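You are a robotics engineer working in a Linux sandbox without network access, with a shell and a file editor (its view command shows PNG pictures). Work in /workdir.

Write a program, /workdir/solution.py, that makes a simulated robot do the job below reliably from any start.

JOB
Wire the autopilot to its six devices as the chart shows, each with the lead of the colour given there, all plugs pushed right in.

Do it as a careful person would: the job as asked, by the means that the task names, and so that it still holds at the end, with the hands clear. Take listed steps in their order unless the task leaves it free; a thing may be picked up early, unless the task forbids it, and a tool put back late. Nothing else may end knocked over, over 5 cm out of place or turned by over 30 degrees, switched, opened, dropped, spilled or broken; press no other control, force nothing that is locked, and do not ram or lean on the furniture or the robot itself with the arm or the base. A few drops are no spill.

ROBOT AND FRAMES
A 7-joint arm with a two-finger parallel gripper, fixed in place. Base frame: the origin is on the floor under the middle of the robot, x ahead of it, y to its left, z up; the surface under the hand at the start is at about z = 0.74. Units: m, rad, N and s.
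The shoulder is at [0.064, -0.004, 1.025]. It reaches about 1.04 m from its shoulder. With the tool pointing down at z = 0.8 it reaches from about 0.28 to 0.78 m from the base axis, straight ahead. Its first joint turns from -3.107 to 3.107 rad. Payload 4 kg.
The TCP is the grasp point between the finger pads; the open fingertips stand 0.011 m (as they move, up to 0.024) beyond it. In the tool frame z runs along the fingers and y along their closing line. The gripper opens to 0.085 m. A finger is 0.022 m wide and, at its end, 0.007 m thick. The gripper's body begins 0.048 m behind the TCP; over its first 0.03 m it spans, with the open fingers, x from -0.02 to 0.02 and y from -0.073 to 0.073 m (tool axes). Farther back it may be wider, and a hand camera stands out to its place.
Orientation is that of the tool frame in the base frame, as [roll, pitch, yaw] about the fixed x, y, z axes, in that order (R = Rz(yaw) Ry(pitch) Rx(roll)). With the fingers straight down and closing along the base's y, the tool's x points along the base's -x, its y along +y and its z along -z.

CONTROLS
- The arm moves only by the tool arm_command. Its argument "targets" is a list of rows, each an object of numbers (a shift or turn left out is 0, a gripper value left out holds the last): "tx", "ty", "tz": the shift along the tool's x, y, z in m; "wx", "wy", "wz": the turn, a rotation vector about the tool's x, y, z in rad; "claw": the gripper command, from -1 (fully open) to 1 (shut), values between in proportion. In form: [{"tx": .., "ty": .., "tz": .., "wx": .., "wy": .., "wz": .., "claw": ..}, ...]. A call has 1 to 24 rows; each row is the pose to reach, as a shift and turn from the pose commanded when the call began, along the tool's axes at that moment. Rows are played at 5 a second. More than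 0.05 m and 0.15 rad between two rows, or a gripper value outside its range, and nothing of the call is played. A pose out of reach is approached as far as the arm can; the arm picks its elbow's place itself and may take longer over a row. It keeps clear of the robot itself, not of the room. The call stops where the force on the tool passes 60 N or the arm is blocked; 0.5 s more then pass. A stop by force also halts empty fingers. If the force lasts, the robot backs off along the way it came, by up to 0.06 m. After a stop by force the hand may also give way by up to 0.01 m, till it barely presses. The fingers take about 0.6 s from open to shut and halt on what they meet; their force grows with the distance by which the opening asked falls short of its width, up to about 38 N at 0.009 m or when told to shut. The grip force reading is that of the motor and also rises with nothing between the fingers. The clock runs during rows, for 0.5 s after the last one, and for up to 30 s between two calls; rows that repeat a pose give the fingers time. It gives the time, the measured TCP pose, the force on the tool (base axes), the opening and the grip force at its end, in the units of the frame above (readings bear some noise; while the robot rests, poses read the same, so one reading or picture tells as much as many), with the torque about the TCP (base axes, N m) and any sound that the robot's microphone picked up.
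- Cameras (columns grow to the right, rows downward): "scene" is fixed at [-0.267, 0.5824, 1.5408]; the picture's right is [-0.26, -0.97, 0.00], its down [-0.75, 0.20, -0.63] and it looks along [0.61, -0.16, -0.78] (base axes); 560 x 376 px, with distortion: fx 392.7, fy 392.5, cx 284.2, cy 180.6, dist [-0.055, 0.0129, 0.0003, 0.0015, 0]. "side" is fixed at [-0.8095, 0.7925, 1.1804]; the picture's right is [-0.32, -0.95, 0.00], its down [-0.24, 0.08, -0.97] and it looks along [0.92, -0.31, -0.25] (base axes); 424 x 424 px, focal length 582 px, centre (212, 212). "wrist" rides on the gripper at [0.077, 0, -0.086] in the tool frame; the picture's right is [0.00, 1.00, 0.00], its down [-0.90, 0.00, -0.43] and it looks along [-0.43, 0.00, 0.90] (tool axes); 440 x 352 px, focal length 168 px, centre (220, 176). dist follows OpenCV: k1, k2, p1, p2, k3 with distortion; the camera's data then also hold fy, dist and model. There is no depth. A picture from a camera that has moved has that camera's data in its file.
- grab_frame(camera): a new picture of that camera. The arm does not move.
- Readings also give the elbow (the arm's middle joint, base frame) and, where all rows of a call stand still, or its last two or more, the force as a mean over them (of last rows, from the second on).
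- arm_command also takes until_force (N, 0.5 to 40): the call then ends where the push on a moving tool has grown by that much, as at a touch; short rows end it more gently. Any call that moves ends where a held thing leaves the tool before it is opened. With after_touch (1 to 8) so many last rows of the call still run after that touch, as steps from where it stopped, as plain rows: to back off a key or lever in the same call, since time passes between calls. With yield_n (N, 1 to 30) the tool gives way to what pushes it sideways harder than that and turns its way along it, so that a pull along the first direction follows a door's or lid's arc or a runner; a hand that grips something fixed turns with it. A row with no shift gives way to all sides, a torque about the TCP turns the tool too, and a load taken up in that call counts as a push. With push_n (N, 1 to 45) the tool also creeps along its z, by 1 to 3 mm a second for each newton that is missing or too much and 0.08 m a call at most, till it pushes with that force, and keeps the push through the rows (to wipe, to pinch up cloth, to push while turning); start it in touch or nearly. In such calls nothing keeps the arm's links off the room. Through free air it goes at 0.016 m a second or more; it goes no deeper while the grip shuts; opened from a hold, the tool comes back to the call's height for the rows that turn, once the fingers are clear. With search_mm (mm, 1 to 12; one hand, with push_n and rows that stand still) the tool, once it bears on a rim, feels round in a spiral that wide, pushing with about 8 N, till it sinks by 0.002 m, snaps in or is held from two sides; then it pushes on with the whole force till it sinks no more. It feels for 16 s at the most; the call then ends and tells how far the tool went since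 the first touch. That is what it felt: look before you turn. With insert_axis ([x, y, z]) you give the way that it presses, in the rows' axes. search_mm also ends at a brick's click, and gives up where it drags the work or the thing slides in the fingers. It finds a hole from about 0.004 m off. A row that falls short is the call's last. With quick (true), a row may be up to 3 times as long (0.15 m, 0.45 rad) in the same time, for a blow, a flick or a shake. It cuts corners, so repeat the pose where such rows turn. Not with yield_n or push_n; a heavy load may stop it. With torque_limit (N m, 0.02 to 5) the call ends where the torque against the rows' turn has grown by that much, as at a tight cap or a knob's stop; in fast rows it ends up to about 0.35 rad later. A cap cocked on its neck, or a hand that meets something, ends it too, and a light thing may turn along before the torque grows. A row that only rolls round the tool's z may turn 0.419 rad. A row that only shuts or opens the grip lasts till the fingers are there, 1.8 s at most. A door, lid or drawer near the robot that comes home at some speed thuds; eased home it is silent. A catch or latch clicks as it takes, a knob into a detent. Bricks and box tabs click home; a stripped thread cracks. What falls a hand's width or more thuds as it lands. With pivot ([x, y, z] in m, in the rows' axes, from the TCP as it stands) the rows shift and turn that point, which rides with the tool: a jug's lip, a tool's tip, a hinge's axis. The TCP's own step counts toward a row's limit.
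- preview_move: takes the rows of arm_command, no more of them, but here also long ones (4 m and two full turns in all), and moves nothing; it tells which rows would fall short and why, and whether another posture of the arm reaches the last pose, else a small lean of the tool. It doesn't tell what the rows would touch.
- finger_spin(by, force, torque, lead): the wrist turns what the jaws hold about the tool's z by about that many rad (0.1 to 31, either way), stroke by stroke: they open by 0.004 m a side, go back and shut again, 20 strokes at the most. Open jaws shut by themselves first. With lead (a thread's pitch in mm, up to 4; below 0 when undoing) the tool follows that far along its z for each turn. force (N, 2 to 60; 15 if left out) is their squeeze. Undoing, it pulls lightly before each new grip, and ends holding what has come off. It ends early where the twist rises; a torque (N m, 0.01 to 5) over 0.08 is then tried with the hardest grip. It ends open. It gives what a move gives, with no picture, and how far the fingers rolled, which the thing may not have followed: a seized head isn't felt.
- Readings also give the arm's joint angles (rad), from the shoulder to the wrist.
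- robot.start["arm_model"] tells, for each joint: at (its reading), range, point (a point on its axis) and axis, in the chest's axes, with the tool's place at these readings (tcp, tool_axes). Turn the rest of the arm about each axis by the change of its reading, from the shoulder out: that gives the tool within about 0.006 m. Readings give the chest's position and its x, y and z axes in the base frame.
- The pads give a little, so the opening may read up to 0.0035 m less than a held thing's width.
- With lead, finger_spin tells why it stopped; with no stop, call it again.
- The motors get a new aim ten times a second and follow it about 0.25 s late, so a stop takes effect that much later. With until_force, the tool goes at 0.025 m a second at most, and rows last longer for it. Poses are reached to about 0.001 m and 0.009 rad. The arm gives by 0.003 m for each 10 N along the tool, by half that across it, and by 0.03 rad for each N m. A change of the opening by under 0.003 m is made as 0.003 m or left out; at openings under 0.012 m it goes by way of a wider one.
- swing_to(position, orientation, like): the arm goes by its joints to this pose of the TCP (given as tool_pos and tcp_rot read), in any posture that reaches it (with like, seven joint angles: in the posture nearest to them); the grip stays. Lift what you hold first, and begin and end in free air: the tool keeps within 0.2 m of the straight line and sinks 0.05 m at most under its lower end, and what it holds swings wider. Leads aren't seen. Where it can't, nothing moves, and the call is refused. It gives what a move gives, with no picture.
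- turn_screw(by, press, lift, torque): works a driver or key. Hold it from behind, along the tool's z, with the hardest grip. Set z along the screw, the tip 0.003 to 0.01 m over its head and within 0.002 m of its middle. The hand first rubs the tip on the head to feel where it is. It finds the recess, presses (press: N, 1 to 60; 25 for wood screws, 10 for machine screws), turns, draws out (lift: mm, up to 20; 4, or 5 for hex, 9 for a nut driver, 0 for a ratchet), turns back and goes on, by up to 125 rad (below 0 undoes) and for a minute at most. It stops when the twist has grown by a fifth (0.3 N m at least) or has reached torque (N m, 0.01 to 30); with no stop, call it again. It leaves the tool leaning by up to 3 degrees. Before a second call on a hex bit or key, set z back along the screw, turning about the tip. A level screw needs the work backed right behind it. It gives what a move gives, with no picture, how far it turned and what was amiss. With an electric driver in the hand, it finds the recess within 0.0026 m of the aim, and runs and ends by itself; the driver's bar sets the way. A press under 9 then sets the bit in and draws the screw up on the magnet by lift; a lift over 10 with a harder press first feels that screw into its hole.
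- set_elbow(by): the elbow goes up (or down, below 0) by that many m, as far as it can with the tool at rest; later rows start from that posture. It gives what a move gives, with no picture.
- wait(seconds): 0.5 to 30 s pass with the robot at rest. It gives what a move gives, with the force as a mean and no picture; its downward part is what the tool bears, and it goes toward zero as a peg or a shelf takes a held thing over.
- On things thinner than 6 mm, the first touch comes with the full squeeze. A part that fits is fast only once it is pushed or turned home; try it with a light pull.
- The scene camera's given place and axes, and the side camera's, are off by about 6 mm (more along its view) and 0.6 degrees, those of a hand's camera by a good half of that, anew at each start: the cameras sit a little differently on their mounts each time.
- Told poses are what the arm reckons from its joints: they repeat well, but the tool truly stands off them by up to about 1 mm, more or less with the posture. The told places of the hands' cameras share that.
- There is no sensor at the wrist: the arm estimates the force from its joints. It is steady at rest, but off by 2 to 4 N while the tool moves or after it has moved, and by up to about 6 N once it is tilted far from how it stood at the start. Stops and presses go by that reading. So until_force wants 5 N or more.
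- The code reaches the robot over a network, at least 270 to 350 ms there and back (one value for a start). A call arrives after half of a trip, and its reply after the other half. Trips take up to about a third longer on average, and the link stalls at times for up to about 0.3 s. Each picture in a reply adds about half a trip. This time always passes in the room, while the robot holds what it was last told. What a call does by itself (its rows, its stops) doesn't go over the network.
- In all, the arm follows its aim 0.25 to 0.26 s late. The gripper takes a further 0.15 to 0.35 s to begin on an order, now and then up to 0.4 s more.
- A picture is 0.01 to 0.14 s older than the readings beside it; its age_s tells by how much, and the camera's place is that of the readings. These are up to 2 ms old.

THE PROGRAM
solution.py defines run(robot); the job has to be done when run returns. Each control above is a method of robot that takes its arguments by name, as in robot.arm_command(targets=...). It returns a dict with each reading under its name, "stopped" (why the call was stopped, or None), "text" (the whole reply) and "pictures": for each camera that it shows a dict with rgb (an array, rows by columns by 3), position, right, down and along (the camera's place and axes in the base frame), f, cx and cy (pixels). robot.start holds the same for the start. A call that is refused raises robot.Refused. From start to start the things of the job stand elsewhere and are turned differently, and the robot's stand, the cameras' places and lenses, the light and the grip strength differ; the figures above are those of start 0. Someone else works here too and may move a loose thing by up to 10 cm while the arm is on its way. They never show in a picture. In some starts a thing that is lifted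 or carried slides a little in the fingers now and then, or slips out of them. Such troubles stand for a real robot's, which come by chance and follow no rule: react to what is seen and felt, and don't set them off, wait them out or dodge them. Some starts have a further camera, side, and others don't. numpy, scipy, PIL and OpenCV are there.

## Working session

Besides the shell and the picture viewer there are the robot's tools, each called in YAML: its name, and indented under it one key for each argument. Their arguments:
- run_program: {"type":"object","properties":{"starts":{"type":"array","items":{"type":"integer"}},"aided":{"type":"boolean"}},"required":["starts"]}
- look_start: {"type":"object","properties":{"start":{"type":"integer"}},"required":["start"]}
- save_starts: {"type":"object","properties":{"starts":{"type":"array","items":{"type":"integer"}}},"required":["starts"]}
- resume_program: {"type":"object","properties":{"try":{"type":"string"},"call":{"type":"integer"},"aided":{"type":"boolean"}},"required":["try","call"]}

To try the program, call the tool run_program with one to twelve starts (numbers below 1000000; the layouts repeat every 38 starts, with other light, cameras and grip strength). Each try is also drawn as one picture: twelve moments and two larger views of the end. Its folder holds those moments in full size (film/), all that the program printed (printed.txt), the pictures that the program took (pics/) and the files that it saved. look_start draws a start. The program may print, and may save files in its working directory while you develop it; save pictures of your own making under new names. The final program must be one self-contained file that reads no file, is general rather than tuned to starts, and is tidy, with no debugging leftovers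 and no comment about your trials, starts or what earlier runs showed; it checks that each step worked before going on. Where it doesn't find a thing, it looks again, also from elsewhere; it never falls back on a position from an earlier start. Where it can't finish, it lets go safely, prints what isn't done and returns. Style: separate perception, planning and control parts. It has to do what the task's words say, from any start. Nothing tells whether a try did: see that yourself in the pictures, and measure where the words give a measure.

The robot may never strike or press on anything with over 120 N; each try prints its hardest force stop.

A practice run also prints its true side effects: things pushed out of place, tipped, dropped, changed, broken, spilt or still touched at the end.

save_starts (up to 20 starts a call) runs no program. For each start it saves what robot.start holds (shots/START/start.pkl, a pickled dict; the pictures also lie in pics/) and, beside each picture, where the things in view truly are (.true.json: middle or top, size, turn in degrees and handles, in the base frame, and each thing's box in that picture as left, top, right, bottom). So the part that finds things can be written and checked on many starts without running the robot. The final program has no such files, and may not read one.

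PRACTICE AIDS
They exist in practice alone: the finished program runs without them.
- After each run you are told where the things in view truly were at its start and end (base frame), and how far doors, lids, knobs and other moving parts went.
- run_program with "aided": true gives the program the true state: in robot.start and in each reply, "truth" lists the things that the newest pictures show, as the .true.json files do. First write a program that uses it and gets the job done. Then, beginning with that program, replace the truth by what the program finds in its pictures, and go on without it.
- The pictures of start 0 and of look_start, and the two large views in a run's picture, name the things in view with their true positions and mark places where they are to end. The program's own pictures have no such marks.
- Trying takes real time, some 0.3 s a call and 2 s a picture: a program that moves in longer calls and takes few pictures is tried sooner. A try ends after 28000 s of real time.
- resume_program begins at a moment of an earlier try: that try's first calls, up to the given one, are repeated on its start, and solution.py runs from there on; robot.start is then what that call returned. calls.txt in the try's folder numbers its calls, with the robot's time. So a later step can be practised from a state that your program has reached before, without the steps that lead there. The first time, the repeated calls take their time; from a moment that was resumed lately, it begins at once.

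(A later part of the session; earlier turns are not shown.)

```bash
cd /workdir; cat src/a_head.py src/b_geometry.py src/m_arm.py
```

```text
"""Wires the autopilot to its six devices as the chart shows.

The rail frame has its origin on the table under the middle of the autopilot's front:
u runs along the row of boxes from the GPS to POWER, v into their fronts, z up.
Lengths are in metres, angles in radians.
"""
import copy
import functools
import itertools
from dataclasses import dataclass, replace

import cv2
import numpy as np
from scipy import ndimage
from scipy.optimize import least_squares, minimize
from scipy.sparse.csgraph import dijkstra
from scipy.spatial import cKDTree
from scipy.spatial.transform import Rotation
from scipy.stats import siegelslopes

MM = 0.001
UP = np.array([0.0, 0.0, 1.0])
TABLE_Z = 0.74

# The arm and the hand.
UPPER_ARM, FOREARM, WRIST_TO_TCP = 0.421, 0.314, 0.309
FULL_GAP = 0.0852
FINGER_HALF = 0.011
FINGER_THICK = 0.0078
NARROW_TIP_Z = 0.0243

# The leads.
HUES = {"red": (357, 15), "orange": (25, 13), "yellow": (50, 14), "green": (133, 40), "blue": (216, 28)}
COLOURS = [*HUES, "white"]
BARE, UNSEEN = len(COLOURS), len(COLOURS) + 1
PLUG_LENGTH = 0.025
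PLUG_HEIGHT = 0.013
PIN_LENGTH = 0.009
FLAT, ROUND = 0.017, 0.013
CORD_LENGTH = 0.35
CORD_RADIUS = 0.002
CORD_STEP = 0.005
BOOT_END = 0.0225
# A lead that hangs by one plug: the height at which its other pin meets the table,
# and how far behind the hand that plug then comes to lie.
HANGING_LENGTH = 0.376
HANGING_LAG = 0.043


# The boxes on the rail.
@dataclass(frozen=True)
class Box:
    u: float
    paint: str
    width: float = 0.052
    depth: float = 0.056


@dataclass(frozen=True)
class Socket:
    name: str
    u: float
    plug_width: float


BOXES = [Box(-0.280, "light"), Box(-0.150, "dark"), Box(0.0, "dark", 0.222, 0.066),
         Box(0.150, "teal"), Box(0.215, "purple"), Box(0.280, "red")]
PURPLE_BOX = BOXES[4]
DEVICES = [Socket("GPS", -0.280, FLAT), Socket("RECEIVER", -0.215, FLAT), Socket("BUZZER", -0.150, ROUND),
           Socket("RADIO", 0.150, FLAT), Socket("AIRSPEED", 0.215, ROUND), Socket("POWER", 0.280, ROUND)]
PORTS = [Socket(f"port {letter}", 0.034 * (k - 2.5), FLAT if k < 3 else ROUND) for k, letter in enumerate("ABCDEF")]
SOCKET_Z = 0.036
LABEL_Z = 0.062
LABEL_HALF = (0.0108, 0.0117)
TABLE_AREA = (-0.42, -0.30, 0.42, -0.004)

# The chart on its easel behind the rail: its lean, and about how high its drawing of the rail is.
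CHART_LEAN = 0.5
DRAWING_Z = 0.28

# The work: how far round a plug a close look reaches, the most a lead is pulled with (N), and when to give up.
SITE_REACH = 0.1
SEEN_IN_SOCKET = 0.5
PULL_LIMIT = 8
MOST_ATTEMPTS = 70


class Unfinished(Exception):
    """The job cannot be carried on."""


# ---------------------------------------------------------------- geometry

@dataclass
class Pose:
    """A rigid frame: the columns of R are its axes, p is its origin."""
    R: np.ndarray
    p: np.ndarray

    @classmethod
    def from_vector(cls, shift_and_turn):
        return cls(Rotation.from_rotvec(shift_and_turn[3:]).as_matrix(), np.array(shift_and_turn[:3], float))

    @classmethod
    def level(cls, x, y, z, yaw):
        return cls.from_vector([x, y, z, 0.0, 0.0, yaw])

    def __matmul__(self, other):
        if isinstance(other, Pose):
            return Pose(self.R @ other.R, self.R @ other.p + self.p)
        return np.asarray(other, float) @ self.R.T + self.p

    def inverse(self):
        return Pose(self.R.T, -self.R.T @ self.p)

    def vector(self):
        return np.r_[self.p, Rotation.from_matrix(self.R).as_rotvec()]

    def shifted(self, by):
        return Pose(self.R, self.p + by)


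CAMERA_MOUNT = Pose(Rotation.from_euler("xz", [-0.4451, np.pi / 2]).as_matrix(), np.array([0.077, 0.0, -0.0862]))


def ramp(value, zero, one):
    return np.clip((value - zero) / (one - zero), 0.0, 1.0)


def unit(vector):
    return vector / np.linalg.norm(vector)


def wrapped(angle):
    return (angle + np.pi) % (2 * np.pi) - np.pi


def hue_distance(hue, other):
    return np.abs((hue - other + 180) % 360 - 180)


def grid(*axes):
    return np.stack(np.meshgrid(*axes, indexing="ij"), -1).reshape(-1, len(axes))


def ahead(heading):
    """The level direction that is turned by `heading` from the rail's v, to the left."""
    return np.array([-np.sin(heading), np.cos(heading), 0.0])


def hand_pose(position, heading=0.0, tilt=0.0):
    """Fingers down and leaning forward by `tilt`, with the hand's camera behind them."""
    z = ahead(heading) * np.sin(tilt) - UP * np.cos(tilt)
    x = -ahead(heading) * np.cos(tilt) - UP * np.sin(tilt)
    return Pose(np.c_[x, np.cross(z, x), z], np.array(position, float))


def placed(points, spots):
    """Points (n, 3) of a level thing at each of the spots (m, 3: x, y, yaw): (m, n, 3)."""
    x, y, yaw = np.asarray(spots, float).T[:, :, None]
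    cos, sin = np.cos(yaw), np.sin(yaw)
    a, b, z = points.T
    return np.stack([x + cos * a - sin * b, y + sin * a + cos * b, z + 0 * x], -1)


def tip_depth(gap):
    """How far the fingertips stand beyond the TCP: they swing forward as they close."""
    return np.interp(gap, [0.02, 0.035, 0.06, FULL_GAP], [NARROW_TIP_Z, 0.0235, 0.0195, 0.011])


def hand_girth(height, gap):
    """The half sizes of the hand along the tool's x and y at a height above the fingertips."""
    heights = [0.0, 0.014, 0.022, 0.036, 0.052, 0.07, 0.095, 0.14]
    x = np.interp(height, heights, [FINGER_HALF, FINGER_HALF, FINGER_HALF, 0.014, 0.015, 0.02, 0.022, 0.04])
    y = np.interp(height, heights, gap / 2 + np.array([FINGER_THICK, FINGER_THICK, 0.014, 0.022, 0.033, 0.044, 0.056, 0.056]))
    return x, np.minimum(y, 0.075)


class View:
    """A picture and the camera that took it; `pose` is the camera's (right, down, along)."""

    def __init__(self, picture):
        self.rgb = np.asarray(picture["rgb"], np.float32) / 255
        left, _, right = np.linalg.svd(np.array([picture[k] for k in ("right", "down", "along")]).T)
        self.pose = Pose(left @ right, np.array(picture["position"], float))
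        self.focal = np.array([picture["f"], picture.get("fy", picture["f"])])
        self.centre = np.array([picture["cx"], picture["cy"]]) - 0.5
        self.dist = np.array(picture.get("dist", np.zeros(5)), float)
        self.hidden = np.zeros(self.rgb.shape[:2], bool)

    def leads(self):
        return lead_maps(self)

    def moved_to(self, pose):
        view = copy.copy(self)
        view.pose = pose
        return view

    def project(self, points):
        local = self.pose.inverse() @ points
        flat = local[..., :2] / np.maximum(local[..., 2:], 1e-4)
        if self.dist.any():
            r2 = np.minimum((flat ** 2).sum(-1, keepdims=True), 1.5)
            flat = flat * (1 + self.dist[0] * r2 + self.dist[1] * r2 ** 2)
        return flat * self.focal + self.centre

    def on_level(self, pixels, z):
        """Where the rays through the pixels meet the level plane at height z."""
        flat = (np.asarray(pixels, float).reshape(-1, 2) - self.centre) / self.focal
        flat = flat / (1 + self.dist[0] * (flat ** 2).sum(-1, keepdims=True))
        rays = np.c_[flat, np.ones(len(flat))] @ self.pose.R.T
        return self.pose.p + rays * (z - self.pose.p[2]) / rays[:, 2:]

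    def sample(self, image, points, outside=0.0):
        """The values of an image of the picture's size at the places where the points show."""
        pixels = self.project(points)
        where = [pixels[..., 1], pixels[..., 0]]
        if image.ndim == 2:
            return ndimage.map_coordinates(image, where, order=1, cval=outside)
        return np.stack([ndimage.map_coordinates(image[..., k], where, order=1, cval=outside)
                         for k in range(image.shape[2])], -1)


# ---------------------------------------------------------------- control: the arm

class Arm:
    """Moves the hand between poses given in `frame` and keeps track of the pose last commanded."""

    # Wrist flipped and elbow out to the left: the last joint can then turn the hand either way.
    WORK_POSTURE = np.array([0.81, 0.51, 1.4, 1.34, 2.55, -1.51, 0.5])
    WORK_SWIVEL = 0.75

    def __init__(self, robot):
        self.robot = robot
        self.frame = Pose(np.eye(3), np.zeros(3))
        self.camera_offset = Pose(np.eye(3), np.zeros(3))
        self.heard = ""
        self._side, self._shut = 0, False
        self._bias = np.zeros(3)
        self._take(robot.start)
        self._aim = self._measured

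    @property
    def pose(self):
        return self.frame.inverse() @ self._measured.shifted(self._bias)

    @property
    def aim(self):
        return self.frame.inverse() @ self._aim.shifted(self._bias)

    @property
    def shoulder(self):
        return self.frame.inverse() @ np.add(self.robot.start["chest position"],
                                             self.robot.start["arm_model"]["point"][1])

    @property
    def force(self):
        return self.frame.R.T @ self.reply["wrist_force"]

    @property
    def gap(self):
        return self.reply["finger_gap"]

    @property
    def holding(self):
        return self._shut and self.gap > 0.6 * MM

    @property
    def joints(self):
        return np.array(self.reply["joint angles"])

    def _take(self, reply):
        self.reply = reply
        self._measured = Pose(Rotation.from_euler("xyz", reply["tcp_rot"]).as_matrix(), np.array(reply["tool_pos"]))
        self._listen(reply)

    def _listen(self, reply):
        self.heard += "".join(line for line in reply["text"].splitlines() if line.startswith("heard"))
        if 'heard' in reply['text']: log('  ~', [l for l in reply['text'].splitlines() if 'heard' in l], 'wrist' in reply.get('pictures', {}))  # DBG

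    def look(self):
        """A picture from the hand. Its camera's place also tells where the hand is among the things seen."""
        reply = self.robot.grab_frame(camera="wrist")
        self.last = reply  # DBG
        self._listen(reply)
        view = View(reply["pictures"]["wrist"])
        self._bias = (view.pose @ CAMERA_MOUNT.inverse()).p - self._measured.p
        view.pose = self.frame.inverse() @ view.pose @ self.camera_offset
        view.hidden = hand_mask(view.moved_to(CAMERA_MOUNT @ self.camera_offset), self.gap)
        return view

    def _tool_at(self, joints):
        start = self.robot.start
        model = start["arm_model"]
        tool = Pose(np.array(model["tool_axes"]).T, np.array(model["tcp"]))
        for point, axis, turn in list(zip(model["point"], model["axis"], joints - model["at"]))[::-1]:
            R = Rotation.from_rotvec(np.array(axis) * turn).as_matrix()
            tool = Pose(R, point - R @ point) @ tool
        return Pose(np.array(start["chest axes"]).T, np.array(start["chest position"])) @ tool

    def _swing(self, joints):
        tool = self._tool_at(joints)
        try:
            self._take(self.robot.swing_to(position=tool.p.tolist(), like=joints.tolist(),
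                                           orientation=Rotation.from_matrix(tool.R).as_euler("xyz").tolist()))
        except self.robot.Refused:
            return False
        log('swung', joints, self.joints)  # DBG
        self._aim = self._measured
        return True

    def take_work_posture(self):
        """Swings to the work posture high over the table, in parts where the whole way is refused.

        The elbow goes out to the right, away from the mast on the stand, unless the rail is on that side.
        """
        self.move(self.aim.shifted(UP * max(0.0, 0.36 - self.aim.p[2])))
        x, y, _ = -self.frame.R @ self.shoulder
        bearing = np.arctan2(y, x)
        side = 1 if bearing < -0.5 else -1
        goal = self.WORK_POSTURE * np.resize([side, 1], 7) + np.eye(7)[0] * bearing
        for _ in range(10):
            if not any(self._swing(self.joints + share * (goal - self.joints)) for share in (1, 0.7, 0.58, 0.35, 0.2)):
                log('refused', self.joints)  # DBG
                self._take(self.robot.set_elbow(by=-0.04))
            if np.abs(goal - self.joints).max() < 0.6:
                self._side = side
                return
        raise Unfinished("the arm cannot take its work posture")

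    @property
    def in_work_posture(self):
        _, lean, twist, _, roll, bend, _ = self.joints
        return lean > 0 and twist * self._side > 0 and roll * self._side > 0 and bend < -0.3

    def _elbow_swivel(self):
        """How far the elbow is turned from the top of its circle to its side, and half that circle's height."""
        wrist, elbow = self.pose @ [0, 0, -WRIST_TO_TCP], self.frame.inverse() @ self.reply["elbow"]
        left = unit(np.cross(UP, wrist - self.shoulder))
        up = unit(np.cross(wrist - self.shoulder, left))
        aside, above = np.array([left * self._side, up]) @ (elbow - self.shoulder)
        return np.arctan2(aside, above), np.hypot(aside, above) * up[2]

    def mind_elbow(self):
        """Brings the elbow back to its place in the work posture, from which the arm lets it stray."""
        swivel, rise = self._elbow_swivel()
        if self._side and swivel > 0 and abs(swivel - self.WORK_SWIVEL) > 0.3:
            self._take(self.robot.set_elbow(by=float(rise * (np.cos(self.WORK_SWIVEL) - np.cos(swivel)))))
            log('  elbow', round(swivel, 2), round(self._elbow_swivel()[0], 2), self.joints)  # DBG

    def _path(self, goals, step, turn):
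        """Poses along the straight lines through the goals, no farther apart than a step and a turn."""
        path = [self.aim]
        for goal in goals:
            begin = path[-1]
            way = (begin.inverse() @ goal).vector()
            count = int(np.ceil(max(np.linalg.norm(way[:3]) / step, np.linalg.norm(way[3:]) / turn, 1e-6)))
            path += [begin @ Pose.from_vector(way * k / count) for k in range(1, count + 1)]
        return path[1:]

    def move(self, *goals, gap=None, step=0.04, settle=1, pressing=False, **options):
        """Goes through the goals in straight lines. True if it arrived, as far as a `pressing` arm that gives can."""
        leeway = 0.04 if pressing else 0.004
        path = self._path(goals, step, 0.13) + [goals[-1]] * settle
        while path:
            part, path = (path, []) if len(path) <= 24 else (path[:20], path[20:])
            shifts = [(self.aim.inverse() @ pose).vector() for pose in part]
            rows = [dict(zip(("tx", "ty", "tz", "wx", "wy", "wz"), shift.tolist())) for shift in shifts]
            if gap is not None:
                rows[0]["claw"] = float(np.clip(1 - 2 * gap / 0.085, -1, 1))
                self._shut = gap == 0
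            self._take(self.robot.arm_command(targets=rows, **options))
            self._aim = self._aim @ Pose.from_vector(shifts[-1])
            if not self.reply["stopped"] and not self._near_aim(leeway):
                log('  lag', (self._aim.inverse() @ self._measured).vector() * 1e3, self.joints)  # DBG
                self._take(self.robot.arm_command(targets=[{}] * 3))
            if self.reply["stopped"] or not self._near_aim(leeway):
                log('  stop', self.reply['stopped'], (self._aim.inverse() @ self._measured).vector() * 1e3, self.joints)  # DBG
                self._aim = self._measured
                return False
        if not pressing:
            self._aim = self._aim @ Pose.from_vector(0.3 * (self._aim.inverse() @ self._measured).vector())
        return True

    def _near_aim(self, leeway):
        error = (self._aim.inverse() @ self._measured).vector()
        return np.linalg.norm(error[:3]) < leeway and np.linalg.norm(error[3:]) < 8 * leeway

    def roam(self, *goals, gap=None):
        """Goes briskly through goals in free air. True if it arrived."""
        for pose in self._path(goals, 1.0, 0.7):
            if not self.move(pose, gap=gap):
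                return False
            self.mind_elbow()
        return True

    @property
    def strained(self):
        return np.linalg.norm(self.force) > PULL_LIMIT + 1

    def ease(self, *goals):
        """Goes through the goals slowly and bit by bit. False, with the hand a bit back, if anything holds it."""
        for pose in self._path(goals, 0.04, 0.5):
            before = self.aim
            if not self.move(pose, step=0.02, settle=0, until_force=PULL_LIMIT) or self.strained:
                log('  held back', self.pose.p * 1e3, self.force)  # DBG
                self.move(before, pressing=True)
                return False
            self.mind_elbow()
        return True

    def set_gap(self, gap):
        self.move(self.aim, gap=gap, settle=2, pressing=True)
```

```bash
cd /workdir; cat src/f_leads.py; cat dbg.py; cat ed.py; cat lg.py; cat ds.py; cat t42.py
```

```text
# ---------------------------------------------------------------- perception: the leads

@dataclass
class Plug:
    """A loose plug: the middle of its body, the way its pin points, and how far that is above level."""
    colour: str
    p: np.ndarray
    heading: float
    width: float
    score: float
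    pitch: float = 0.0

    @property
    def level_pose(self):
        return Pose.level(*self.p, self.heading)

    @property
    def pose(self):
        return self.level_pose @ Pose.from_vector([0, 0, 0, self.pitch, 0, 0])

    @property
    def spot(self):
        return np.array([*self.p[:2], self.heading, self.p[2], self.pitch])


def hand_mask(lens, gap):
    """The pixels that the hand hides; `lens` is a view whose camera is given in the tool frame."""
    mask = np.zeros(lens.rgb.shape[:2], np.uint8)
    for side in (-1, 1):
        corners = []
        for height in (0.0, 0.022, 0.036, 0.052, 0.07):
            x, y = hand_girth(height, gap)
            corners += [[a, side * b, tip_depth(gap) - height] for a in (-x, x) for b in (gap / 2, y + 0.15 * height)]
        cv2.fillConvexPoly(mask, cv2.convexHull(np.int32(np.round(lens.project(corners)))), 1)
    mask[270:] = 1
    return ndimage.binary_dilation(mask, iterations=3)


def surroundings(image, size):
    """The median about each pixel, for values from 0 to 2.5."""
    return cv2.medianBlur(np.uint8(np.clip(image * 100, 0, 255)), size).astype(np.float32) / 100


def hue_maps(hue, saturation):
    """How much each pixel has each lead's hue."""
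    return {colour: ramp(hue_distance(hue, centre), width + 2, width - 2)
            * ramp(saturation, 0.12, 0.42 if colour == "green" else 0.6)
            for colour, (centre, width) in HUES.items()}


def lead_maps(view):
    """For each lead's colour, how much each pixel stands out in it; NaN where the hand hides the table."""
    table = grid(np.arange(-0.34, 0.34, 0.005), np.arange(-0.26, -0.01, 0.005), [0])
    rgb = view.rgb / np.nanmedian(view.sample(np.where(view.hidden[..., None], np.nan, view.rgb), table, np.nan), 0)
    hue, saturation, _ = cv2.split(cv2.cvtColor(rgb.astype(np.float32), cv2.COLOR_RGB2HSV))
    backdrop = np.maximum(surroundings(saturation * ~view.hidden, 61) - 0.08, 0)
    maps = hue_maps(hue, saturation - backdrop)
    pale = rgb.min(2)
    coloured = sum(hue_maps(hue, saturation).values()) > 0.2
    ground = surroundings(np.where(coloured | view.hidden, 1, pale), 41)
    maps["white"] = ramp(pale / np.maximum(ground, 0.6), 1.06, 1.24) * ~coloured
    return {colour: np.where(view.hidden, np.nan, m).astype(np.float32) for colour, m in maps.items()}


def plug_outline(width):
    """A plug's outline from above: points, outward normals, and the half height or the radius there."""
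    a, b, c = width / 2, PLUG_LENGTH / 2, 5 * MM
    rows = [[side * a, t * b, side, 0, c, 0] for side in (-1, 1) for t in (-0.7, -0.35, 0, 0.35, 0.7)]
    rows += [[t * a, b, 0, 1, c, 0] for t in (-0.5, -0.2, 0.2, 0.5)] + [[t * a, -b, 0, -1, c, 0] for t in (-0.85, 0.85)]
    rows += [[0, -b - back * MM, side, 0, 0, radius * MM] for side in (-1, 1)
             for back, radius in ((4, 3.3), (7, 3.3), (11, 2.2), (14, 2.2))]
    x, y, nx, ny, half_height, radius = np.array(rows).T
    return np.c_[x, y, 0 * x], np.c_[nx, ny, 0 * x], half_height[:, None], radius[:, None]


def plug_score(views, colour, width, spots):
    """How well a plug at each of the spots (u, v, heading, z, pitch) matches the outline of its colour."""
    def laid(points):
        along = points[:, 1, None] * np.stack([-np.sin(spots[:, 2]), np.cos(spots[:, 2]), 0 * spots[:, 2]], -1)[:, None]
        pitch = spots[:, 4, None, None]
        return placed(points, spots[:, :3]) + (np.cos(pitch) - 1) * along \
            + (spots[:, 3, None, None] + points[:, 1, None] * np.sin(pitch)) * UP

    edge, normal, half_height, radius = plug_outline(width)
    solid = np.r_[grid([-width / 4, width / 4], np.array([-7.5, 0, 7.5]) * MM, [0]),
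                  grid([0], -np.array([16.5, 19.5, 22.5, 26.5]) * MM, [0]), grid([0], np.array([19.5, 23.5]) * MM, [0])]
    weights = np.repeat([0.2 / 6, 0.2 / 4, -0.1 / 2], [6, 4, 2])
    edge, solid, normal = laid(edge), laid(solid), placed(normal, spots[:, :3] * [0, 0, 1])
    scores = []
    for view in views:
        image, margin = view.leads[colour], max(1.2 * MM, 1.3 * view.pose.p[2] / view.focal[0])
        slope = ((view.pose.p - edge) * normal).sum(-1, keepdims=True) / view.pose.p[2]
        outline = edge - UP * np.clip(slope * 10, -1, 1) * half_height + normal * radius * np.hypot(1, slope)
        inner, outer, body = (view.sample(image, points, np.nan)
                              for points in (outline - margin * normal, outline + margin * normal, solid))
        scores.append(0.6 * (inner - outer).mean(-1) + body @ weights)
    scores = np.array(scores)
    return np.nansum(scores, 0) / (np.isfinite(scores).sum(0) + 0.1)


def resting_height(pitch):
    """The height of the middle of a pitched plug whose lowest edge is on the table."""
    return PLUG_HEIGHT / 2 * np.cos(pitch) + PLUG_LENGTH / 2 * np.abs(np.sin(pitch))


def fit_plug(views, colour, width, spot, free=3):
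    """The plug that fits best near a spot (u, v, heading, z, pitch), of which the first `free` may change."""
    def score(x):
        spots = np.c_[x, np.tile(spot[free:], (len(x), 1))]
        afloat = spots[:, 3] - resting_height(spots[:, 4])
        unlikely = 0.2 * np.tanh(afloat / (2 * MM)) - 500 * np.minimum(afloat, 0) if free > 3 else 0
        return 10 * plug_score(views, colour, width, spots) - unlikely

    x, best = climb(score, spot[:free], [2 * MM, 2 * MM, 0.15, 2 * MM, 0.1][:free])
    u, v, heading, z, pitch = np.r_[x, spot[free:]]
    return Plug(colour, np.array([u, v, z]), wrapped(heading), width, best / 10, pitch)


def measure_plug(views, plug):
    """A plug with its height and the dip of its pin fitted too; within the doubt of the fit it counts as lying flat."""
    plug = max((fit_plug(views, plug.colour, plug.width, np.r_[plug.spot[:3], resting_height(pitch), pitch], 5)
                for pitch in (0, -0.2)), key=lambda fitted: fitted.score)
    pitch = plug.pitch * ramp(plug.pitch, -0.06, -0.11)
    z = plug.p[2] if plug.p[2] > resting_height(plug.pitch) + 2.5 * MM else resting_height(pitch)
    return fit_plug(views, plug.colour, plug.width, np.r_[plug.spot[:3], z, pitch])


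def find_plugs(views, colour, width, area):
    """The plugs of a colour that lie within an area (least u, least v, most u, most v), the clearest first."""
    us, vs = np.arange(area[0], area[2], 2 * MM), np.arange(area[1], area[3], 2 * MM)
    cells = grid(us, vs, [PLUG_HEIGHT / 2])
    seen = np.array([view.sample(view.leads[colour], cells, np.nan) for view in views])
    plan = (np.nansum(seen, 0) / (np.isfinite(seen).sum(0) + 0.01)).reshape(len(us), len(vs))
    blob = ndimage.gaussian_filter(plan, 2.5) - ndimage.gaussian_filter(plan, 10)
    peaks = np.flatnonzero((blob == ndimage.maximum_filter(blob, 5)) & (blob > 0.15))
    peaks = peaks[np.argsort(-blob.ravel()[peaks])[:10]]
    tries = grid(*[np.arange(-9, 9.1, 3) * MM] * 2, np.radians(np.arange(0, 360, 15)), [0], [0])
    spots = np.concatenate([tries + [u, v, 0, z, 0] for u, v, z in cells[peaks]] or [np.zeros((0, 5))])
    scores = plug_score(views, colour, width, spots)
    plugs = []
    while len(plugs) < 3 and len(spots) and scores.max() > 0.3:
        spot = spots[scores.argmax()]
        plug = fit_plug(views, colour, width, spot)
        if all(np.linalg.norm(plug.p - other.p) > 0.011 for other in plugs):
            plugs.append(plug)
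        inside = np.abs(plug.pose.inverse() @ spots[:, [0, 1, 3]])[:, :2] < [0.009, 0.02]
        apart = ~inside.all(1) & (np.linalg.norm(spots[:, :2] - spot[:2], axis=1) > 0.005)
        spots, scores = spots[apart], scores[apart]
    return sorted(plugs, key=lambda plug: -plug.score)


def pixel_kinds(view, points):
    """What each point's pixel shows: the number of a lead's colour, BARE or UNSEEN."""
    maps = np.array([view.leads[colour] for colour in COLOURS])
    kinds = np.where(view.hidden, UNSEEN, np.where(maps.sum(0) > 0.4, maps.argmax(0), BARE)).astype(np.int8)
    return ndimage.map_coordinates(kinds, view.project(points).T[::-1], order=0, cval=UNSEEN)


def accounted_for(view, points, kinds, known_points, known_kinds):
    """Which of the points show in the pixels of known points of their own colour."""
    def where(points, kinds):
        columns, rows = np.clip(np.round(view.project(points)), 0, np.array(view.hidden.shape[::-1]) - 1).astype(int).T
        return kinds, rows, columns

    taken = np.zeros((len(COLOURS), *view.hidden.shape), bool)
    taken[where(known_points, known_kinds)] = True
    return ndimage.binary_dilation(taken, np.ones((1, 3, 3)))[where(points, kinds)]


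def lead_points(views, middle, reach, hanging):
    """Points on the middle lines of all leads within `reach` of a place, and their colours.

    They are the middles of upright runs of cells that no view shows to be empty. A run off
    the table counts only if two views show it apart from what lies on the table, and high up
    only for the colours of the leads that are `hanging` from a socket.
    """
    cells = grid(*[np.arange(c - reach, c + reach, 1.5 * MM) for c in middle[:2]], np.arange(-0.008, 0.07, 2 * MM))
    seen = np.array([pixel_kinds(view, cells) for view in views])
    votes = np.array([(seen == kind).sum(0) for kind in range(UNSEEN + 1)])
    filled = np.flatnonzero((votes[BARE] == 0) & (votes[:BARE].max(0) >= 2) & (votes[UNSEEN] <= len(views) - 3)
                            & (cells[:, 1] < -3 * MM))
    cells, kinds = cells[filled], votes[:BARE, filled].argmax(0)
    first = (np.diff(filled, prepend=-2) > 1) | (np.diff(kinds, prepend=-1) != 0) | (np.diff(cells[:, 2], prepend=1) < 0)
    run = np.cumsum(first) - 1
    points = (cells[first] + cells[np.roll(first, -1)]) / 2
    lying = cells[first, 2] < 5 * MM
    low = lying[run] & (np.abs(cells[:, 2] - PLUG_HEIGHT / 2) < 7 * MM)
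    apart = sum((pixel_kinds(view, points) == kinds[first]) & ~accounted_for(view, points, kinds[first], cells[low], kinds[low])
                for view in views)
    points[points[:, 2] < 4.2 * MM, 2] = CORD_RADIUS
    colours = np.array(COLOURS)[kinds[first]]
    real = (lying | (apart >= 2)) & ((points[:, 2] < 0.02) | np.isin(colours, hanging) & (points[:, 1] < -PLUG_LENGTH))
    real[real] = cKDTree(points[real]).query_ball_point(points[real], 6 * MM, return_length=True) >= 8
    return points[real], colours[real]


def table_points(views):
    """Points on all leads as if they lay flat, each from the nearest view, and their colours."""
    cells = grid(np.arange(*TABLE_AREA[::2], 2 * MM), np.arange(*TABLE_AREA[1::2], 2 * MM), [CORD_RADIUS])
    seen = np.array([pixel_kinds(view, cells) for view in views])
    distances = np.array([np.linalg.norm(cells - view.pose.p, axis=1) for view in views])
    kinds = seen[np.argmin(distances + (seen == UNSEEN), 0), np.arange(len(cells))]
    return cells[kinds < BARE], np.array(COLOURS)[kinds[kinds < BARE]]


def trace_cord(points, start):
    """Level frames, a step apart, along the cord that the points show; they face back to where it starts."""
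    nodes = np.r_[[start], points]
    tree = cKDTree(nodes)
    hops = tree.sparse_distance_matrix(tree, 0.035, output_type="coo_matrix")
    length = np.nan_to_num(dijkstra(hops, indices=0), posinf=0)
    hops.data += 5 * np.maximum(hops.data - 4 * MM, 0)
    effort, before = dijkstra(hops, indices=0, return_predecessors=True)
    end = np.argmax(2 * length - effort)
    path = [end if length[end] > 0.04 else length.argmax()]
    while path[-1]:
        path.append(before[path[-1]])
    path = nodes[path[::-1]]
    arc = np.r_[0, np.cumsum(np.linalg.norm(np.diff(path, axis=0), axis=1))]
    if arc[-1] < 3 * CORD_STEP:
        return []
    line = np.array([np.interp(np.arange(0, arc[-1], CORD_STEP), arc, values) for values in path.T]).T
    line = np.array([np.mean([place, *nodes[near]], 0) for place, near in zip(line, tree.query_ball_point(line, 6 * MM))])
    onward = ndimage.gaussian_filter1d(np.gradient(line, axis=0), 1.2, axis=0)
    return [Pose.level(*place, np.arctan2(du, -dv)) for place, (du, dv, _) in zip(line, onward)]


def guess_plugs(points, colour, width, known_end):
    """Where a plug that cannot be made out should be: at the far end of its cord, if that shows."""
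    points = points[(points[:, 1] < -PLUG_LENGTH) & (points[:, 1] > -0.28)]
    starts = points[np.argsort(np.linalg.norm(points - known_end, axis=1))[:200:40]]
    ends = [end for start in starts for end in trace_cord(points, start)[-1:]]
    ends.sort(key=lambda end: np.linalg.norm(end.p - known_end))
    return [Plug(colour, end.p + UP * 4.5 * MM, wrapped(end.vector()[5] + np.pi), width, 0.0) for end in ends[-1:]]


class Site:
    """What lies round a plug: its cord, and points on all leads. Places on its lead count from the end of its boot."""

    def __init__(self, plug, points, colours):
        self.plug, self.points, self.colours = plug, points, colours
        x, y, z = (plug.pose.inverse() @ points).T
        same = colours == plug.colour
        body = same & (np.abs(x) < plug.width / 2 + 2.5 * MM) & (np.abs(y) < PLUG_LENGTH / 2 + 4 * MM)
        pin = (colours == "white") & (np.abs(x) < plug.width / 2 + 1 * MM) & (y > 0) & (z < 6 * MM) \
            & (y < PLUG_LENGTH / 2 + PIN_LENGTH + 2 * MM)
        self.cord = trace_cord(points[same & ~body], plug.pose @ [0, -BOOT_END, 0])
        places = np.arange(-9, len(self.cord)) * CORD_STEP
        line = np.array([plug.pose @ [0, -BOOT_END - place, 0] for place in places[:9]] + [at.p for at in self.cord])
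        distance, nearest = cKDTree(line[8:] * [1, 1, 0.3]).query(points * [1, 1, 0.3])
        self.along = np.where(same & (distance < 6 * MM), places[8:][nearest], np.inf)
        self.along[body | pin] = -3 * CORD_STEP
        distance, nearest = cKDTree(line[:, :2]).query(points[:, :2])
        self.crossings = places[nearest][(distance < 3.5 * MM) & (np.abs(self.along - places[nearest]) > 0.04)]

    def obstacles(self, along=0.0):
        """The points of everything but the lead's own stretch about a place along its cord."""
        return self.points[np.abs(self.along - along) > 0.03]

    def burden(self, first, last):
        """How likely it is, from 0 to 1, that lifting a stretch of the lead takes another cord up with it."""
        apart = np.maximum(first - self.crossings, self.crossings - last)
        return ramp(np.sort(np.r_[apart, [1] * 3])[2], 0.028, 0.012)


def seated_plug(socket, colour):
    return Plug(colour, np.array([socket.u, -PLUG_LENGTH / 2, SOCKET_Z]), 0.0, socket.plug_width, 0.0)


def plug_in_socket(views, socket, colour):
    """The plug of that colour as it sits in a socket; its score is low if there is none."""
    spots = grid([socket.u], -PLUG_LENGTH / 2 - np.arange(-2, PIN_LENGTH / MM) * MM, [0], [SOCKET_Z], [0])
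    nearest = sorted(views, key=lambda view: abs(view.pose.p[0] - socket.u))[:2]
    scores = plug_score(nearest, colour, socket.plug_width, spots)
    return fit_plug(nearest, colour, socket.plug_width, spots[scores.argmax()], 2)


def standing_out(plugs):
    """The sockets whose plug does not show well, or stands out of the line that the others make."""
    u, v = np.array([plug.p[:2] for plug in plugs.values()]).T
    proud = np.polyval(siegelslopes(v, u), u) - v
    return [socket for (socket, plug), out in zip(plugs.items(), proud) if out > 2.2 * MM or plug.score < SEEN_IN_SOCKET]


import pickle  # DBG
np.set_printoptions(precision=2, suppress=True, linewidth=200, legacy='1.25')  # DBG
_N = [0]  # DBG
def log(*a, quiet=False):  # DBG
    with open('log.txt', 'a') as f: print(*a, file=f)  # DBG
def _plain(x):  # DBG
    if isinstance(x, View): return ('View', np.uint8(x.rgb * 255 + .5), x.pose.R, x.pose.p, x.focal, x.centre, np.packbits(x.hidden))  # DBG
    if isinstance(x, (Pose, Plug, Socket)): return (type(x).__name__, dict(x.__dict__))  # DBG
    if isinstance(x, (list, tuple)): return [_plain(y) for y in x]  # DBG
    return x  # DBG
def dump(name, x):  # DBG
    _N[0] += 1; pickle.dump(_plain(x), open(f'd{_N[0]:03d}_{name}.pkl', 'wb')); log(f'      [d{_N[0]:03d}_{name}]')  # DBG
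def true_plug(arm, plug):  # DBG
    best = None  # DBG
    for t in arm.last.get('truth') or []:  # DBG
        if 'plug' in t['name']:  # DBG
            p = plug.level_pose.inverse() @ (arm.frame.inverse() @ np.array(t['centre'])) - [0, 0.0045, 0]  # DBG
            if best is None or np.linalg.norm(p) < np.linalg.norm(best[0]): best = (p, t)  # DBG
    return f"TRUE {np.round(best[0] * 1e3, 1)} T{best[1]['tilt'] - 90} y{np.degrees(wrapped(np.radians(best[1]['yaw']) - arm.frame.vector()[5] - plug.heading)):.0f}" if best and np.linalg.norm(best[0]) < 0.03 else ''  # DBG
def sub(f,a,b,n=1):
    f='src/'+f; s=open(f).read(); assert s.count(a)>=1,(f,a); open(f,'w').write(s.replace(a,b,n))
def between(f,a,b,new):
    f='src/'+f; s=open(f).read(); i=s.index(a); j=s.index(b,i) if b else len(s); open(f,'w').write(s[:i]+new+s[j:])
import sys,re,glob
# usage: lg.py RUN|NNN [all|f|codes] [t0 t1]
runs=[sys.argv[1]] if '_' in sys.argv[1] else [r[5:] for r in sorted(glob.glob(f'runs/{sys.argv[1]}_*'))]
mode=sys.argv[2] if len(sys.argv)>2 else ''
lo=float(sys.argv[3]) if len(sys.argv)>3 else 0
hi=float(sys.argv[4]) if len(sys.argv)>4 else 1e9
def nums(l): return [float(x) for x in re.findall(r'-?\d+\.?\d*(?:e[-+]?\d+)?',l)]
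def v(x,d=0): return ','.join(f'{a:.{d}f}' for a in x)
for run in runs:
    t=open(f'runs/{run}/log.txt').read(); B=t.split('== ')[1:]; codes=''; rows=[]
    for b in B:
        L=b.splitlines(); ok='relaxed' in b; h=L[0].split()
        out=[f"{h[0]} {h[1]}{'AB'[h[2]=='1']}"]
        tries=b.count('   push 6 ')
        code=('U' if 'unplug' in b else '.' if tries==1 else str(tries)) if ok else 'I' if '   push' in b else 'C' if 'carried' in b else 'B' if 'put back' in b else 'r' if '  over' in b else 't' if 'touched' in b else 'a' if '  to [' in b else 'p' if '  pull' in b else 'u' if 'unplug' in b else 'e' if '  gap 0.0\n' in b else 'g' if '  gap' in b else 'R' if 'cannot reach' in b else 'm' if 'again' in b else 'x'
        codes+=code; last=None
        for l in L[1:]:
            s=l.strip(); n=nums(s); T=s[s.index('TRUE'):] if 'TRUE' in s else ''
            if T: k=nums(T); T=f' true({v(k[:3])} T{k[3]:.0f} y{k[4]:.0f})'
            if '_inspect]' in s: out.append(f'#{int(s[2:5])}')
            elif s.startswith('inspect'): out.append(f'{v(n[:3])} h{n[3]:.1f}'+(f' p{n[4]*57.3:.0f}' if abs(n[4])>.02 else '')+(f' s{n[5]:.2f}' if n[5]<.6 else '')+(T if T and (code!='.' or abs(k[4])>9) else ''))
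            elif s.startswith('landing'): out.append(f'L({v(n[:2])} {"><"[n[2]<0]} c{n[3]:.1f})')
            elif s.startswith('grasp'): out.append(f'f{n[0]:.1f}'+(f' b{n[1]:.1f}' if n[1] else ''))
            elif s.startswith('take'):
                if 'firm' not in s or n[-1]>=3: out.append(s[5:])
            elif s.startswith('again'):
                if code=='m': out.append(f'again {v(n[:2])} s{n[-1]}')
            elif s.startswith('gap'):
                if not ok: out.append(f'gap{n[0]*1e3:.1f}')
            elif s.startswith('to ['): out.append(f'to {v(n[:2])} h{n[2]/1e3:.1f}')
            elif s.startswith('pull'): out.append(f'pull {v(n[:2])}')
            elif s.startswith('push'):
                if code!='.': out.append(('| ' if n[0]==6 else '')+f'{n[2]:.1f}/{-n[5]:.0f}')
            elif s.startswith('before'):
                if code!='.': out.append('before'+T)
            elif s.startswith('carried'):
                if 'False' in s or code=='C': out.append(f'carried {s.split()[1]} gap{n[-1]*1e3:.1f}')
            elif s.startswith('stop'): out.append('F' if 'as was asked' in s else 'STOP:'+s[5:65])
            elif s.startswith('held back'): out.append(f'HELD {v(n[:3])} F{v(n[3:6])}')
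            elif s.startswith('touched'): out.append(f'touched {n[2]:.0f}')
            elif s.startswith('~'):
                if s.count('snap')!=1 or 'pop' in s or 'thud' in s: out.append(s[10:].replace("']",'').replace(' False',''))
            elif s.startswith(('!','cannot','posture','lag','put back','unplug','press','refused')): out.append(s[:36])
            elif 'follow' in s: out.append('follow')
        special=any(o.startswith(('!','HELD','lag','STOP','posture')) or 'pop' in o or 'thud' in o for o in out)
        if lo<=float(h[0][:-1])<=hi and (mode=='all' or (mode=='f' and (code!='.' or special)) or (mode not in('','all','f') and (code in mode or (special and '!' in mode)))): rows.append(' '.join(out)+(' OK' if ok else ''))
    print(run,codes,B[-1].split()[0] if B else '',open(f'runs/{run}/printed.txt').read().strip()[-90:].replace('\n',' '))
    for r in rows: print('  ',r)
from ld import *
import os
def dataset(pat='runs/022_*'):
    out=[]
    for run in sorted(glob.glob(pat)):
        cal=glob.glob(run+'/d*_cal.pkl')
        if not cal: continue
        frame,_=un(pickle.load(open(cal[0],'rb')))
        for f in sorted(glob.glob(run+'/d*_inspect.pkl')):
            raw=pickle.load(open(f,'rb')); plug=un(raw[1]); best=None
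            for t in raw[2] or []:
                if t['name']==plug.colour+' plug':
                    c=frame.inverse()@np.array(t['centre'])
                    if best is None or np.linalg.norm(c-plug.p)<np.linalg.norm(best[0]-plug.p): best=(c,t)
            if best is None or np.linalg.norm(best[0]-plug.p)>0.015 or plug.score==0: continue
            c,t=best; T=np.radians(t['tilt']-90); lo,hi=t['foot_top_z']; c[2]=t['centre'][2]-0.74
            sec=(hi-lo-0.034*abs(np.sin(T)))/np.cos(T)
            body=c-0.0045*(ahead(plug.heading)*np.cos(T)+UP*np.sin(T))
            out.append(dict(f=f,plug=plug,p=body,T=T,sec=sec,tag=f[9:].replace('_inspect.pkl','').replace('start','')))
    return out
def views_of(d): return un(pickle.load(open(d['f'],'rb'))[0])
from ds import *
from multiprocessing import Pool
D=dataset()
def work(d):
    v=views_of(d); p=d['plug']
    fits=[fit_plug(v,p.colour,p.width,np.r_[p.spot[:3],resting_height(pt),pt],5) for pt in (0,-0.2,0.2)]
    b=max(fits,key=lambda f:f.score)
    return b
R=Pool(2).map(work,D)
print(len(D))
for d,b in zip(D,R):
    p=d['plug']
    if abs(d['T'])>0.06 or abs(b.pitch)>0.1 or d['sec']>0.015 or abs(d['p'][2]-p.p[2])>0.002:
        print(f"{d['tag']:9s}{p.colour[:3]} h{p.heading:4.1f} T{np.degrees(d['T']):4.0f} z{d['p'][2]*1e3:5.1f} sec{d['sec']*1e3:5.1f} | used {np.degrees(p.pitch):4.0f} z{p.p[2]*1e3:5.1f} | free {np.degrees(b.pitch):4.0f} z{b.p[2]*1e3:5.1f} s{b.score:.2f}")
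flat=[np.degrees(b.pitch) for d,b in zip(D,R) if abs(d['T'])<0.03 and d['sec']<0.015]
print(len(flat),np.percentile(flat,[0,5,25,50,75,95,100]))
```

```bash
cd /workdir; ls runs | tail -14; python3 lg.py 022; python3 lg.py 022_start2 f | cut -c1-330;  python3 lg.py 022_start24 f | cut -c1-330
```

```text
021_start5
021_start9
022_start0
022_start10
022_start12
022_start17
022_start2
022_start22
022_start24
022_start29
022_start33
022_start36
022_start4
022_start9
022_start0 ......r..r.... 1202s attempts 15
022_start10 ....I..r...... 1237s attempts 14
022_start12 ......r....er.gga. 1439s attempts 18
022_start17 ............ 1041s attempts 13
022_start2 r.ggagUggagUgggaUg 1037s  RECEIVER, BUZZER, RADIO, AIRSPEED, POWER, port A, port B, port C, port D, port E, port F.
022_start22 ....r......r.. 1206s attempts 14
022_start24 ...2....rg.gagaUagagURRRtU 1688s Not done: too many attempts failed. Still without a plug: POWER, port C, port E.
022_start29 ......Brg.gagaU4Br.... 1647s attempts 22
022_start33 ..r...a.2.r.... 1269s attempts 15
022_start36 ...ta...rg.IIIIU4.... 1693s attempts 21
022_start4 .I........... 1139s attempts 14
022_start9 .........a.er.gga3 1367s attempts 18
022_start2 r.ggagUggagUgggaUg 1037s  RECEIVER, BUZZER, RADIO, AIRSPEED, POWER, port A, port B, port C, port D, port E, port F.
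   47s blueA L(-110,-210 < c0.0) #4 -179,-109,6 h-0.5 true(-2,1,-0 T0 y0) f6.7 b1.0 #5 -217,-90,6 h-0.5 true(-2,0,-0 T0 y0) f7.4 b1.0 cord25 2.2 gap2.9
   247s blueB #11 -84,-182,7 h-1.1 true(-2,-2,3 T-1 y-89) f0.0 gap13.0
   285s blueB #14 -84,-182,8 h-1.1 p-6 true(-2,-2,2 T-3 y-90) f2.0 gap13.3
   323s blueB #17 -84,-182,7 h-1.1 p-5 true(-1,-2,2 T-3 y-91) f4.0 body-8 0.6 gap13.3 to -94,-140 h-1.1
   374s blueB #20 -96,-146,7 h-0.6 true(-2,-1,2 T0 y-153) f0.0 gap13.0
   409s blueB L(-70,-210 < c0.5)  pop unplug [-0.99 -0.01 -0.4 ] 0.0173 before true(-2,-0,0 T0 y-180) | 2.6/8 4.4/13 8.8/25 OK
   507s blueB #25 -77,-213,8 h-1.0 p-9 true(-2,-4,2 T-8 y-90) f0.0 gap13.0
   547s blueB #28 -78,-213,9 h-1.0 p-10 true(-2,-3,2 T-10 y-90) f2.0 gap13.0
   586s blueB #31 -78,-213,9 h-1.0 p-10 true(-1,-3,2 T-10 y-89) f4.0 body-8 0.7 gap13.3 to -78,-170 h-1.0
   640s blueB #34 -77,-175,14 h-0.6 p-15 true(-4,-1,-2 T-19 y-87) f2.5 gap13.3
   673s blueB L(-70,-160 < c0.7)  pop unplug [-0.7  -0.71 -0.8 ] 0.0169 before true(-2,0,0 T-1 y-180) | 1.9/7 3.8/12 8.7/26 OK
   770s blueB #39 -79,-167,7 h-0.9 true(-2,-2,2 T0 y-88) f0.0 gap13.3
   809s blueB #42 -79,-167,6 h-0.9 true(-2,-2,3 T0 y-89) f2.0 gap13.3
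   848s blueB #45 -80,-168,6 h-0.9 true(-2,-2,3 T0 y-89) f4.0 firm 4.0 gap13.0
   889s blueB #48 -79,-168,7 h-0.9 p-2 true(-1,-2,2 T0 y-90) f5.9 cord0 1.1 gap13.3 to -109,-140 h-0.9
   942s blueB L(-110,-210 < c0.0)  pop unplug [-0.79  1.2  -1.7 ] 0.0173 before true(-2,-1,-0 T-1 y-180) | 2.4/7 4.4/13 9.3/25 OK
   1037s blueB #52 -126,-214,9 h-0.9 p-11 true(-1,-2,1 T-11 y-89) f0.0 gap13.0
022_start24 ...2....rg.gagaUagagURRRtU 1688s Not done: too many attempts failed. Still without a plug: POWER, port C, port E.
   332s greenB #16 -72,-186,6 h1.5 true(1,1,-0 T0 y-1) f0.0 before true(0,1,0 T0 y0) | 2.8/7 3.1/15 | 2.5/6 3.3/13 9.8/22 OK
   762s yellowA L(-10,-210 < c0.0) #37 29,-83,6 h0.4 true(-0,1,-0 T0 y-1) f25.5 b1.0 #38 72,-62,6 h0.4 true(-0,-0,-0 T0 y-1) f25.0 b1.0 cord30 5.7 gap2.8
   858s yellowA L(-180,-210 > c0.1) #40 -299,-195,10 h1.7 true(2,0,-2 T0 y-23) f2.5 gap12.9
   1005s yellowB #47 -180,-228,13 h1.0 true(3,0,-2 T-19 y74) f2.5 gap13.3
   1042s yellowB #50 -180,-231,14 h1.1 p-8 true(2,1,-4 T-15 y84) f4.5 body-8 1.0 gap13.3 to -140,-210 h0.5 F
   1091s yellowB #53 -141,-209,13 h0.6 p-13 true(1,-0,-3 T-15 y86) f2.5 gap12.9
   1125s yellowB #56 -141,-210,13 h0.6 p-13 true(1,-1,-3 T-15 y89) f4.5 body-8 0.6 gap13.3 to -221,-210 h0.6 F
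   1175s yellowB L(-220,-210 > c0.5)  pop unplug [1.2  0.29 1.1 ] 0.0168 before true(-1,1,-0 T0 y-1) | 2.6/7 4.3/11 9.1/25 OK
   1272s yellowB #61 -214,-229,15 h1.0 p-9 true(2,1,-4 T-17 y84) f3.8 body0 0.4 gap12.9 to -174,-210 h1.0 F
   1323s yellowB #64 -176,-214,14 h0.9 p-7 true(2,1,-4 T-13 y84) f2.5 gap13.3
   1360s yellowB #67 -176,-216,13 h0.9 p-7 true(2,1,-3 T-12 y86) f4.5 body-8 0.6 gap13.3 to -136,-200 h1.0 F
   1410s yellowB #70 -137,-201,11 h0.7 p-8 true(-0,-0,-1 T-9 y89) f2.5 gap12.9
   1446s yellowB L(-50,-210 < c0.6)  pop unplug [ 0.8   0.09 -0.3 ] 0.0171 before true(-1,2,1 T-1 y0) | 4.1/5 5.0/11 11.4/20 OK
   1542s yellowB #75 -43,-200,13 h-2.6 true(2,-1,2 T11 y-168) f2.5 b1.0 lag [   6.87   -4.51    0.57  -17.76 STOP:None [   6.94   -4.6     0.76  -17.86    0.61 -214.77] [ 0.5 cannot reach [ 0.52  0.61 -0.1   1.6
   1584s yellowB #77 -42,-200,11 h-2.7 true(3,-0,3 T11 y-166) f4.5 b1.0 body-8 0.7 lag [   9.72   -4.68    1.57  -16.73 STOP:None [   9.81   -4.64    1.67  -18.75   -1.6  -260.67] [ 0.5 cannot reach [ 0.53  0.55 -0.09  1.8
   1622s yellowB #79 -44,-200,15 h-2.6 true(1,-0,-1 T11 y-169) f4.5 b1.0 firm 4.5 lag [   7.29   -4.16    0.73  -17.09 STOP:None [   7.19   -4.13    1.15  -15.2     0.41 -208.11] [ 0.5 cannot reach [ 0.52  0.61 -0.1   1.6
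   1661s yellowB #81 -44,-200,14 h-2.6 true(1,-0,0 T11 y-168) f6.5 b1.0 cord0 1.5 F touched 10
   1688s yellowB L(-10,-210 < c0.1)  pop unplug [0.51 0.79 0.8 ] 0.0168 before true(-1,3,1 T-1 y0) | 2.2/6 4.3/13 8.9/26 OK
```

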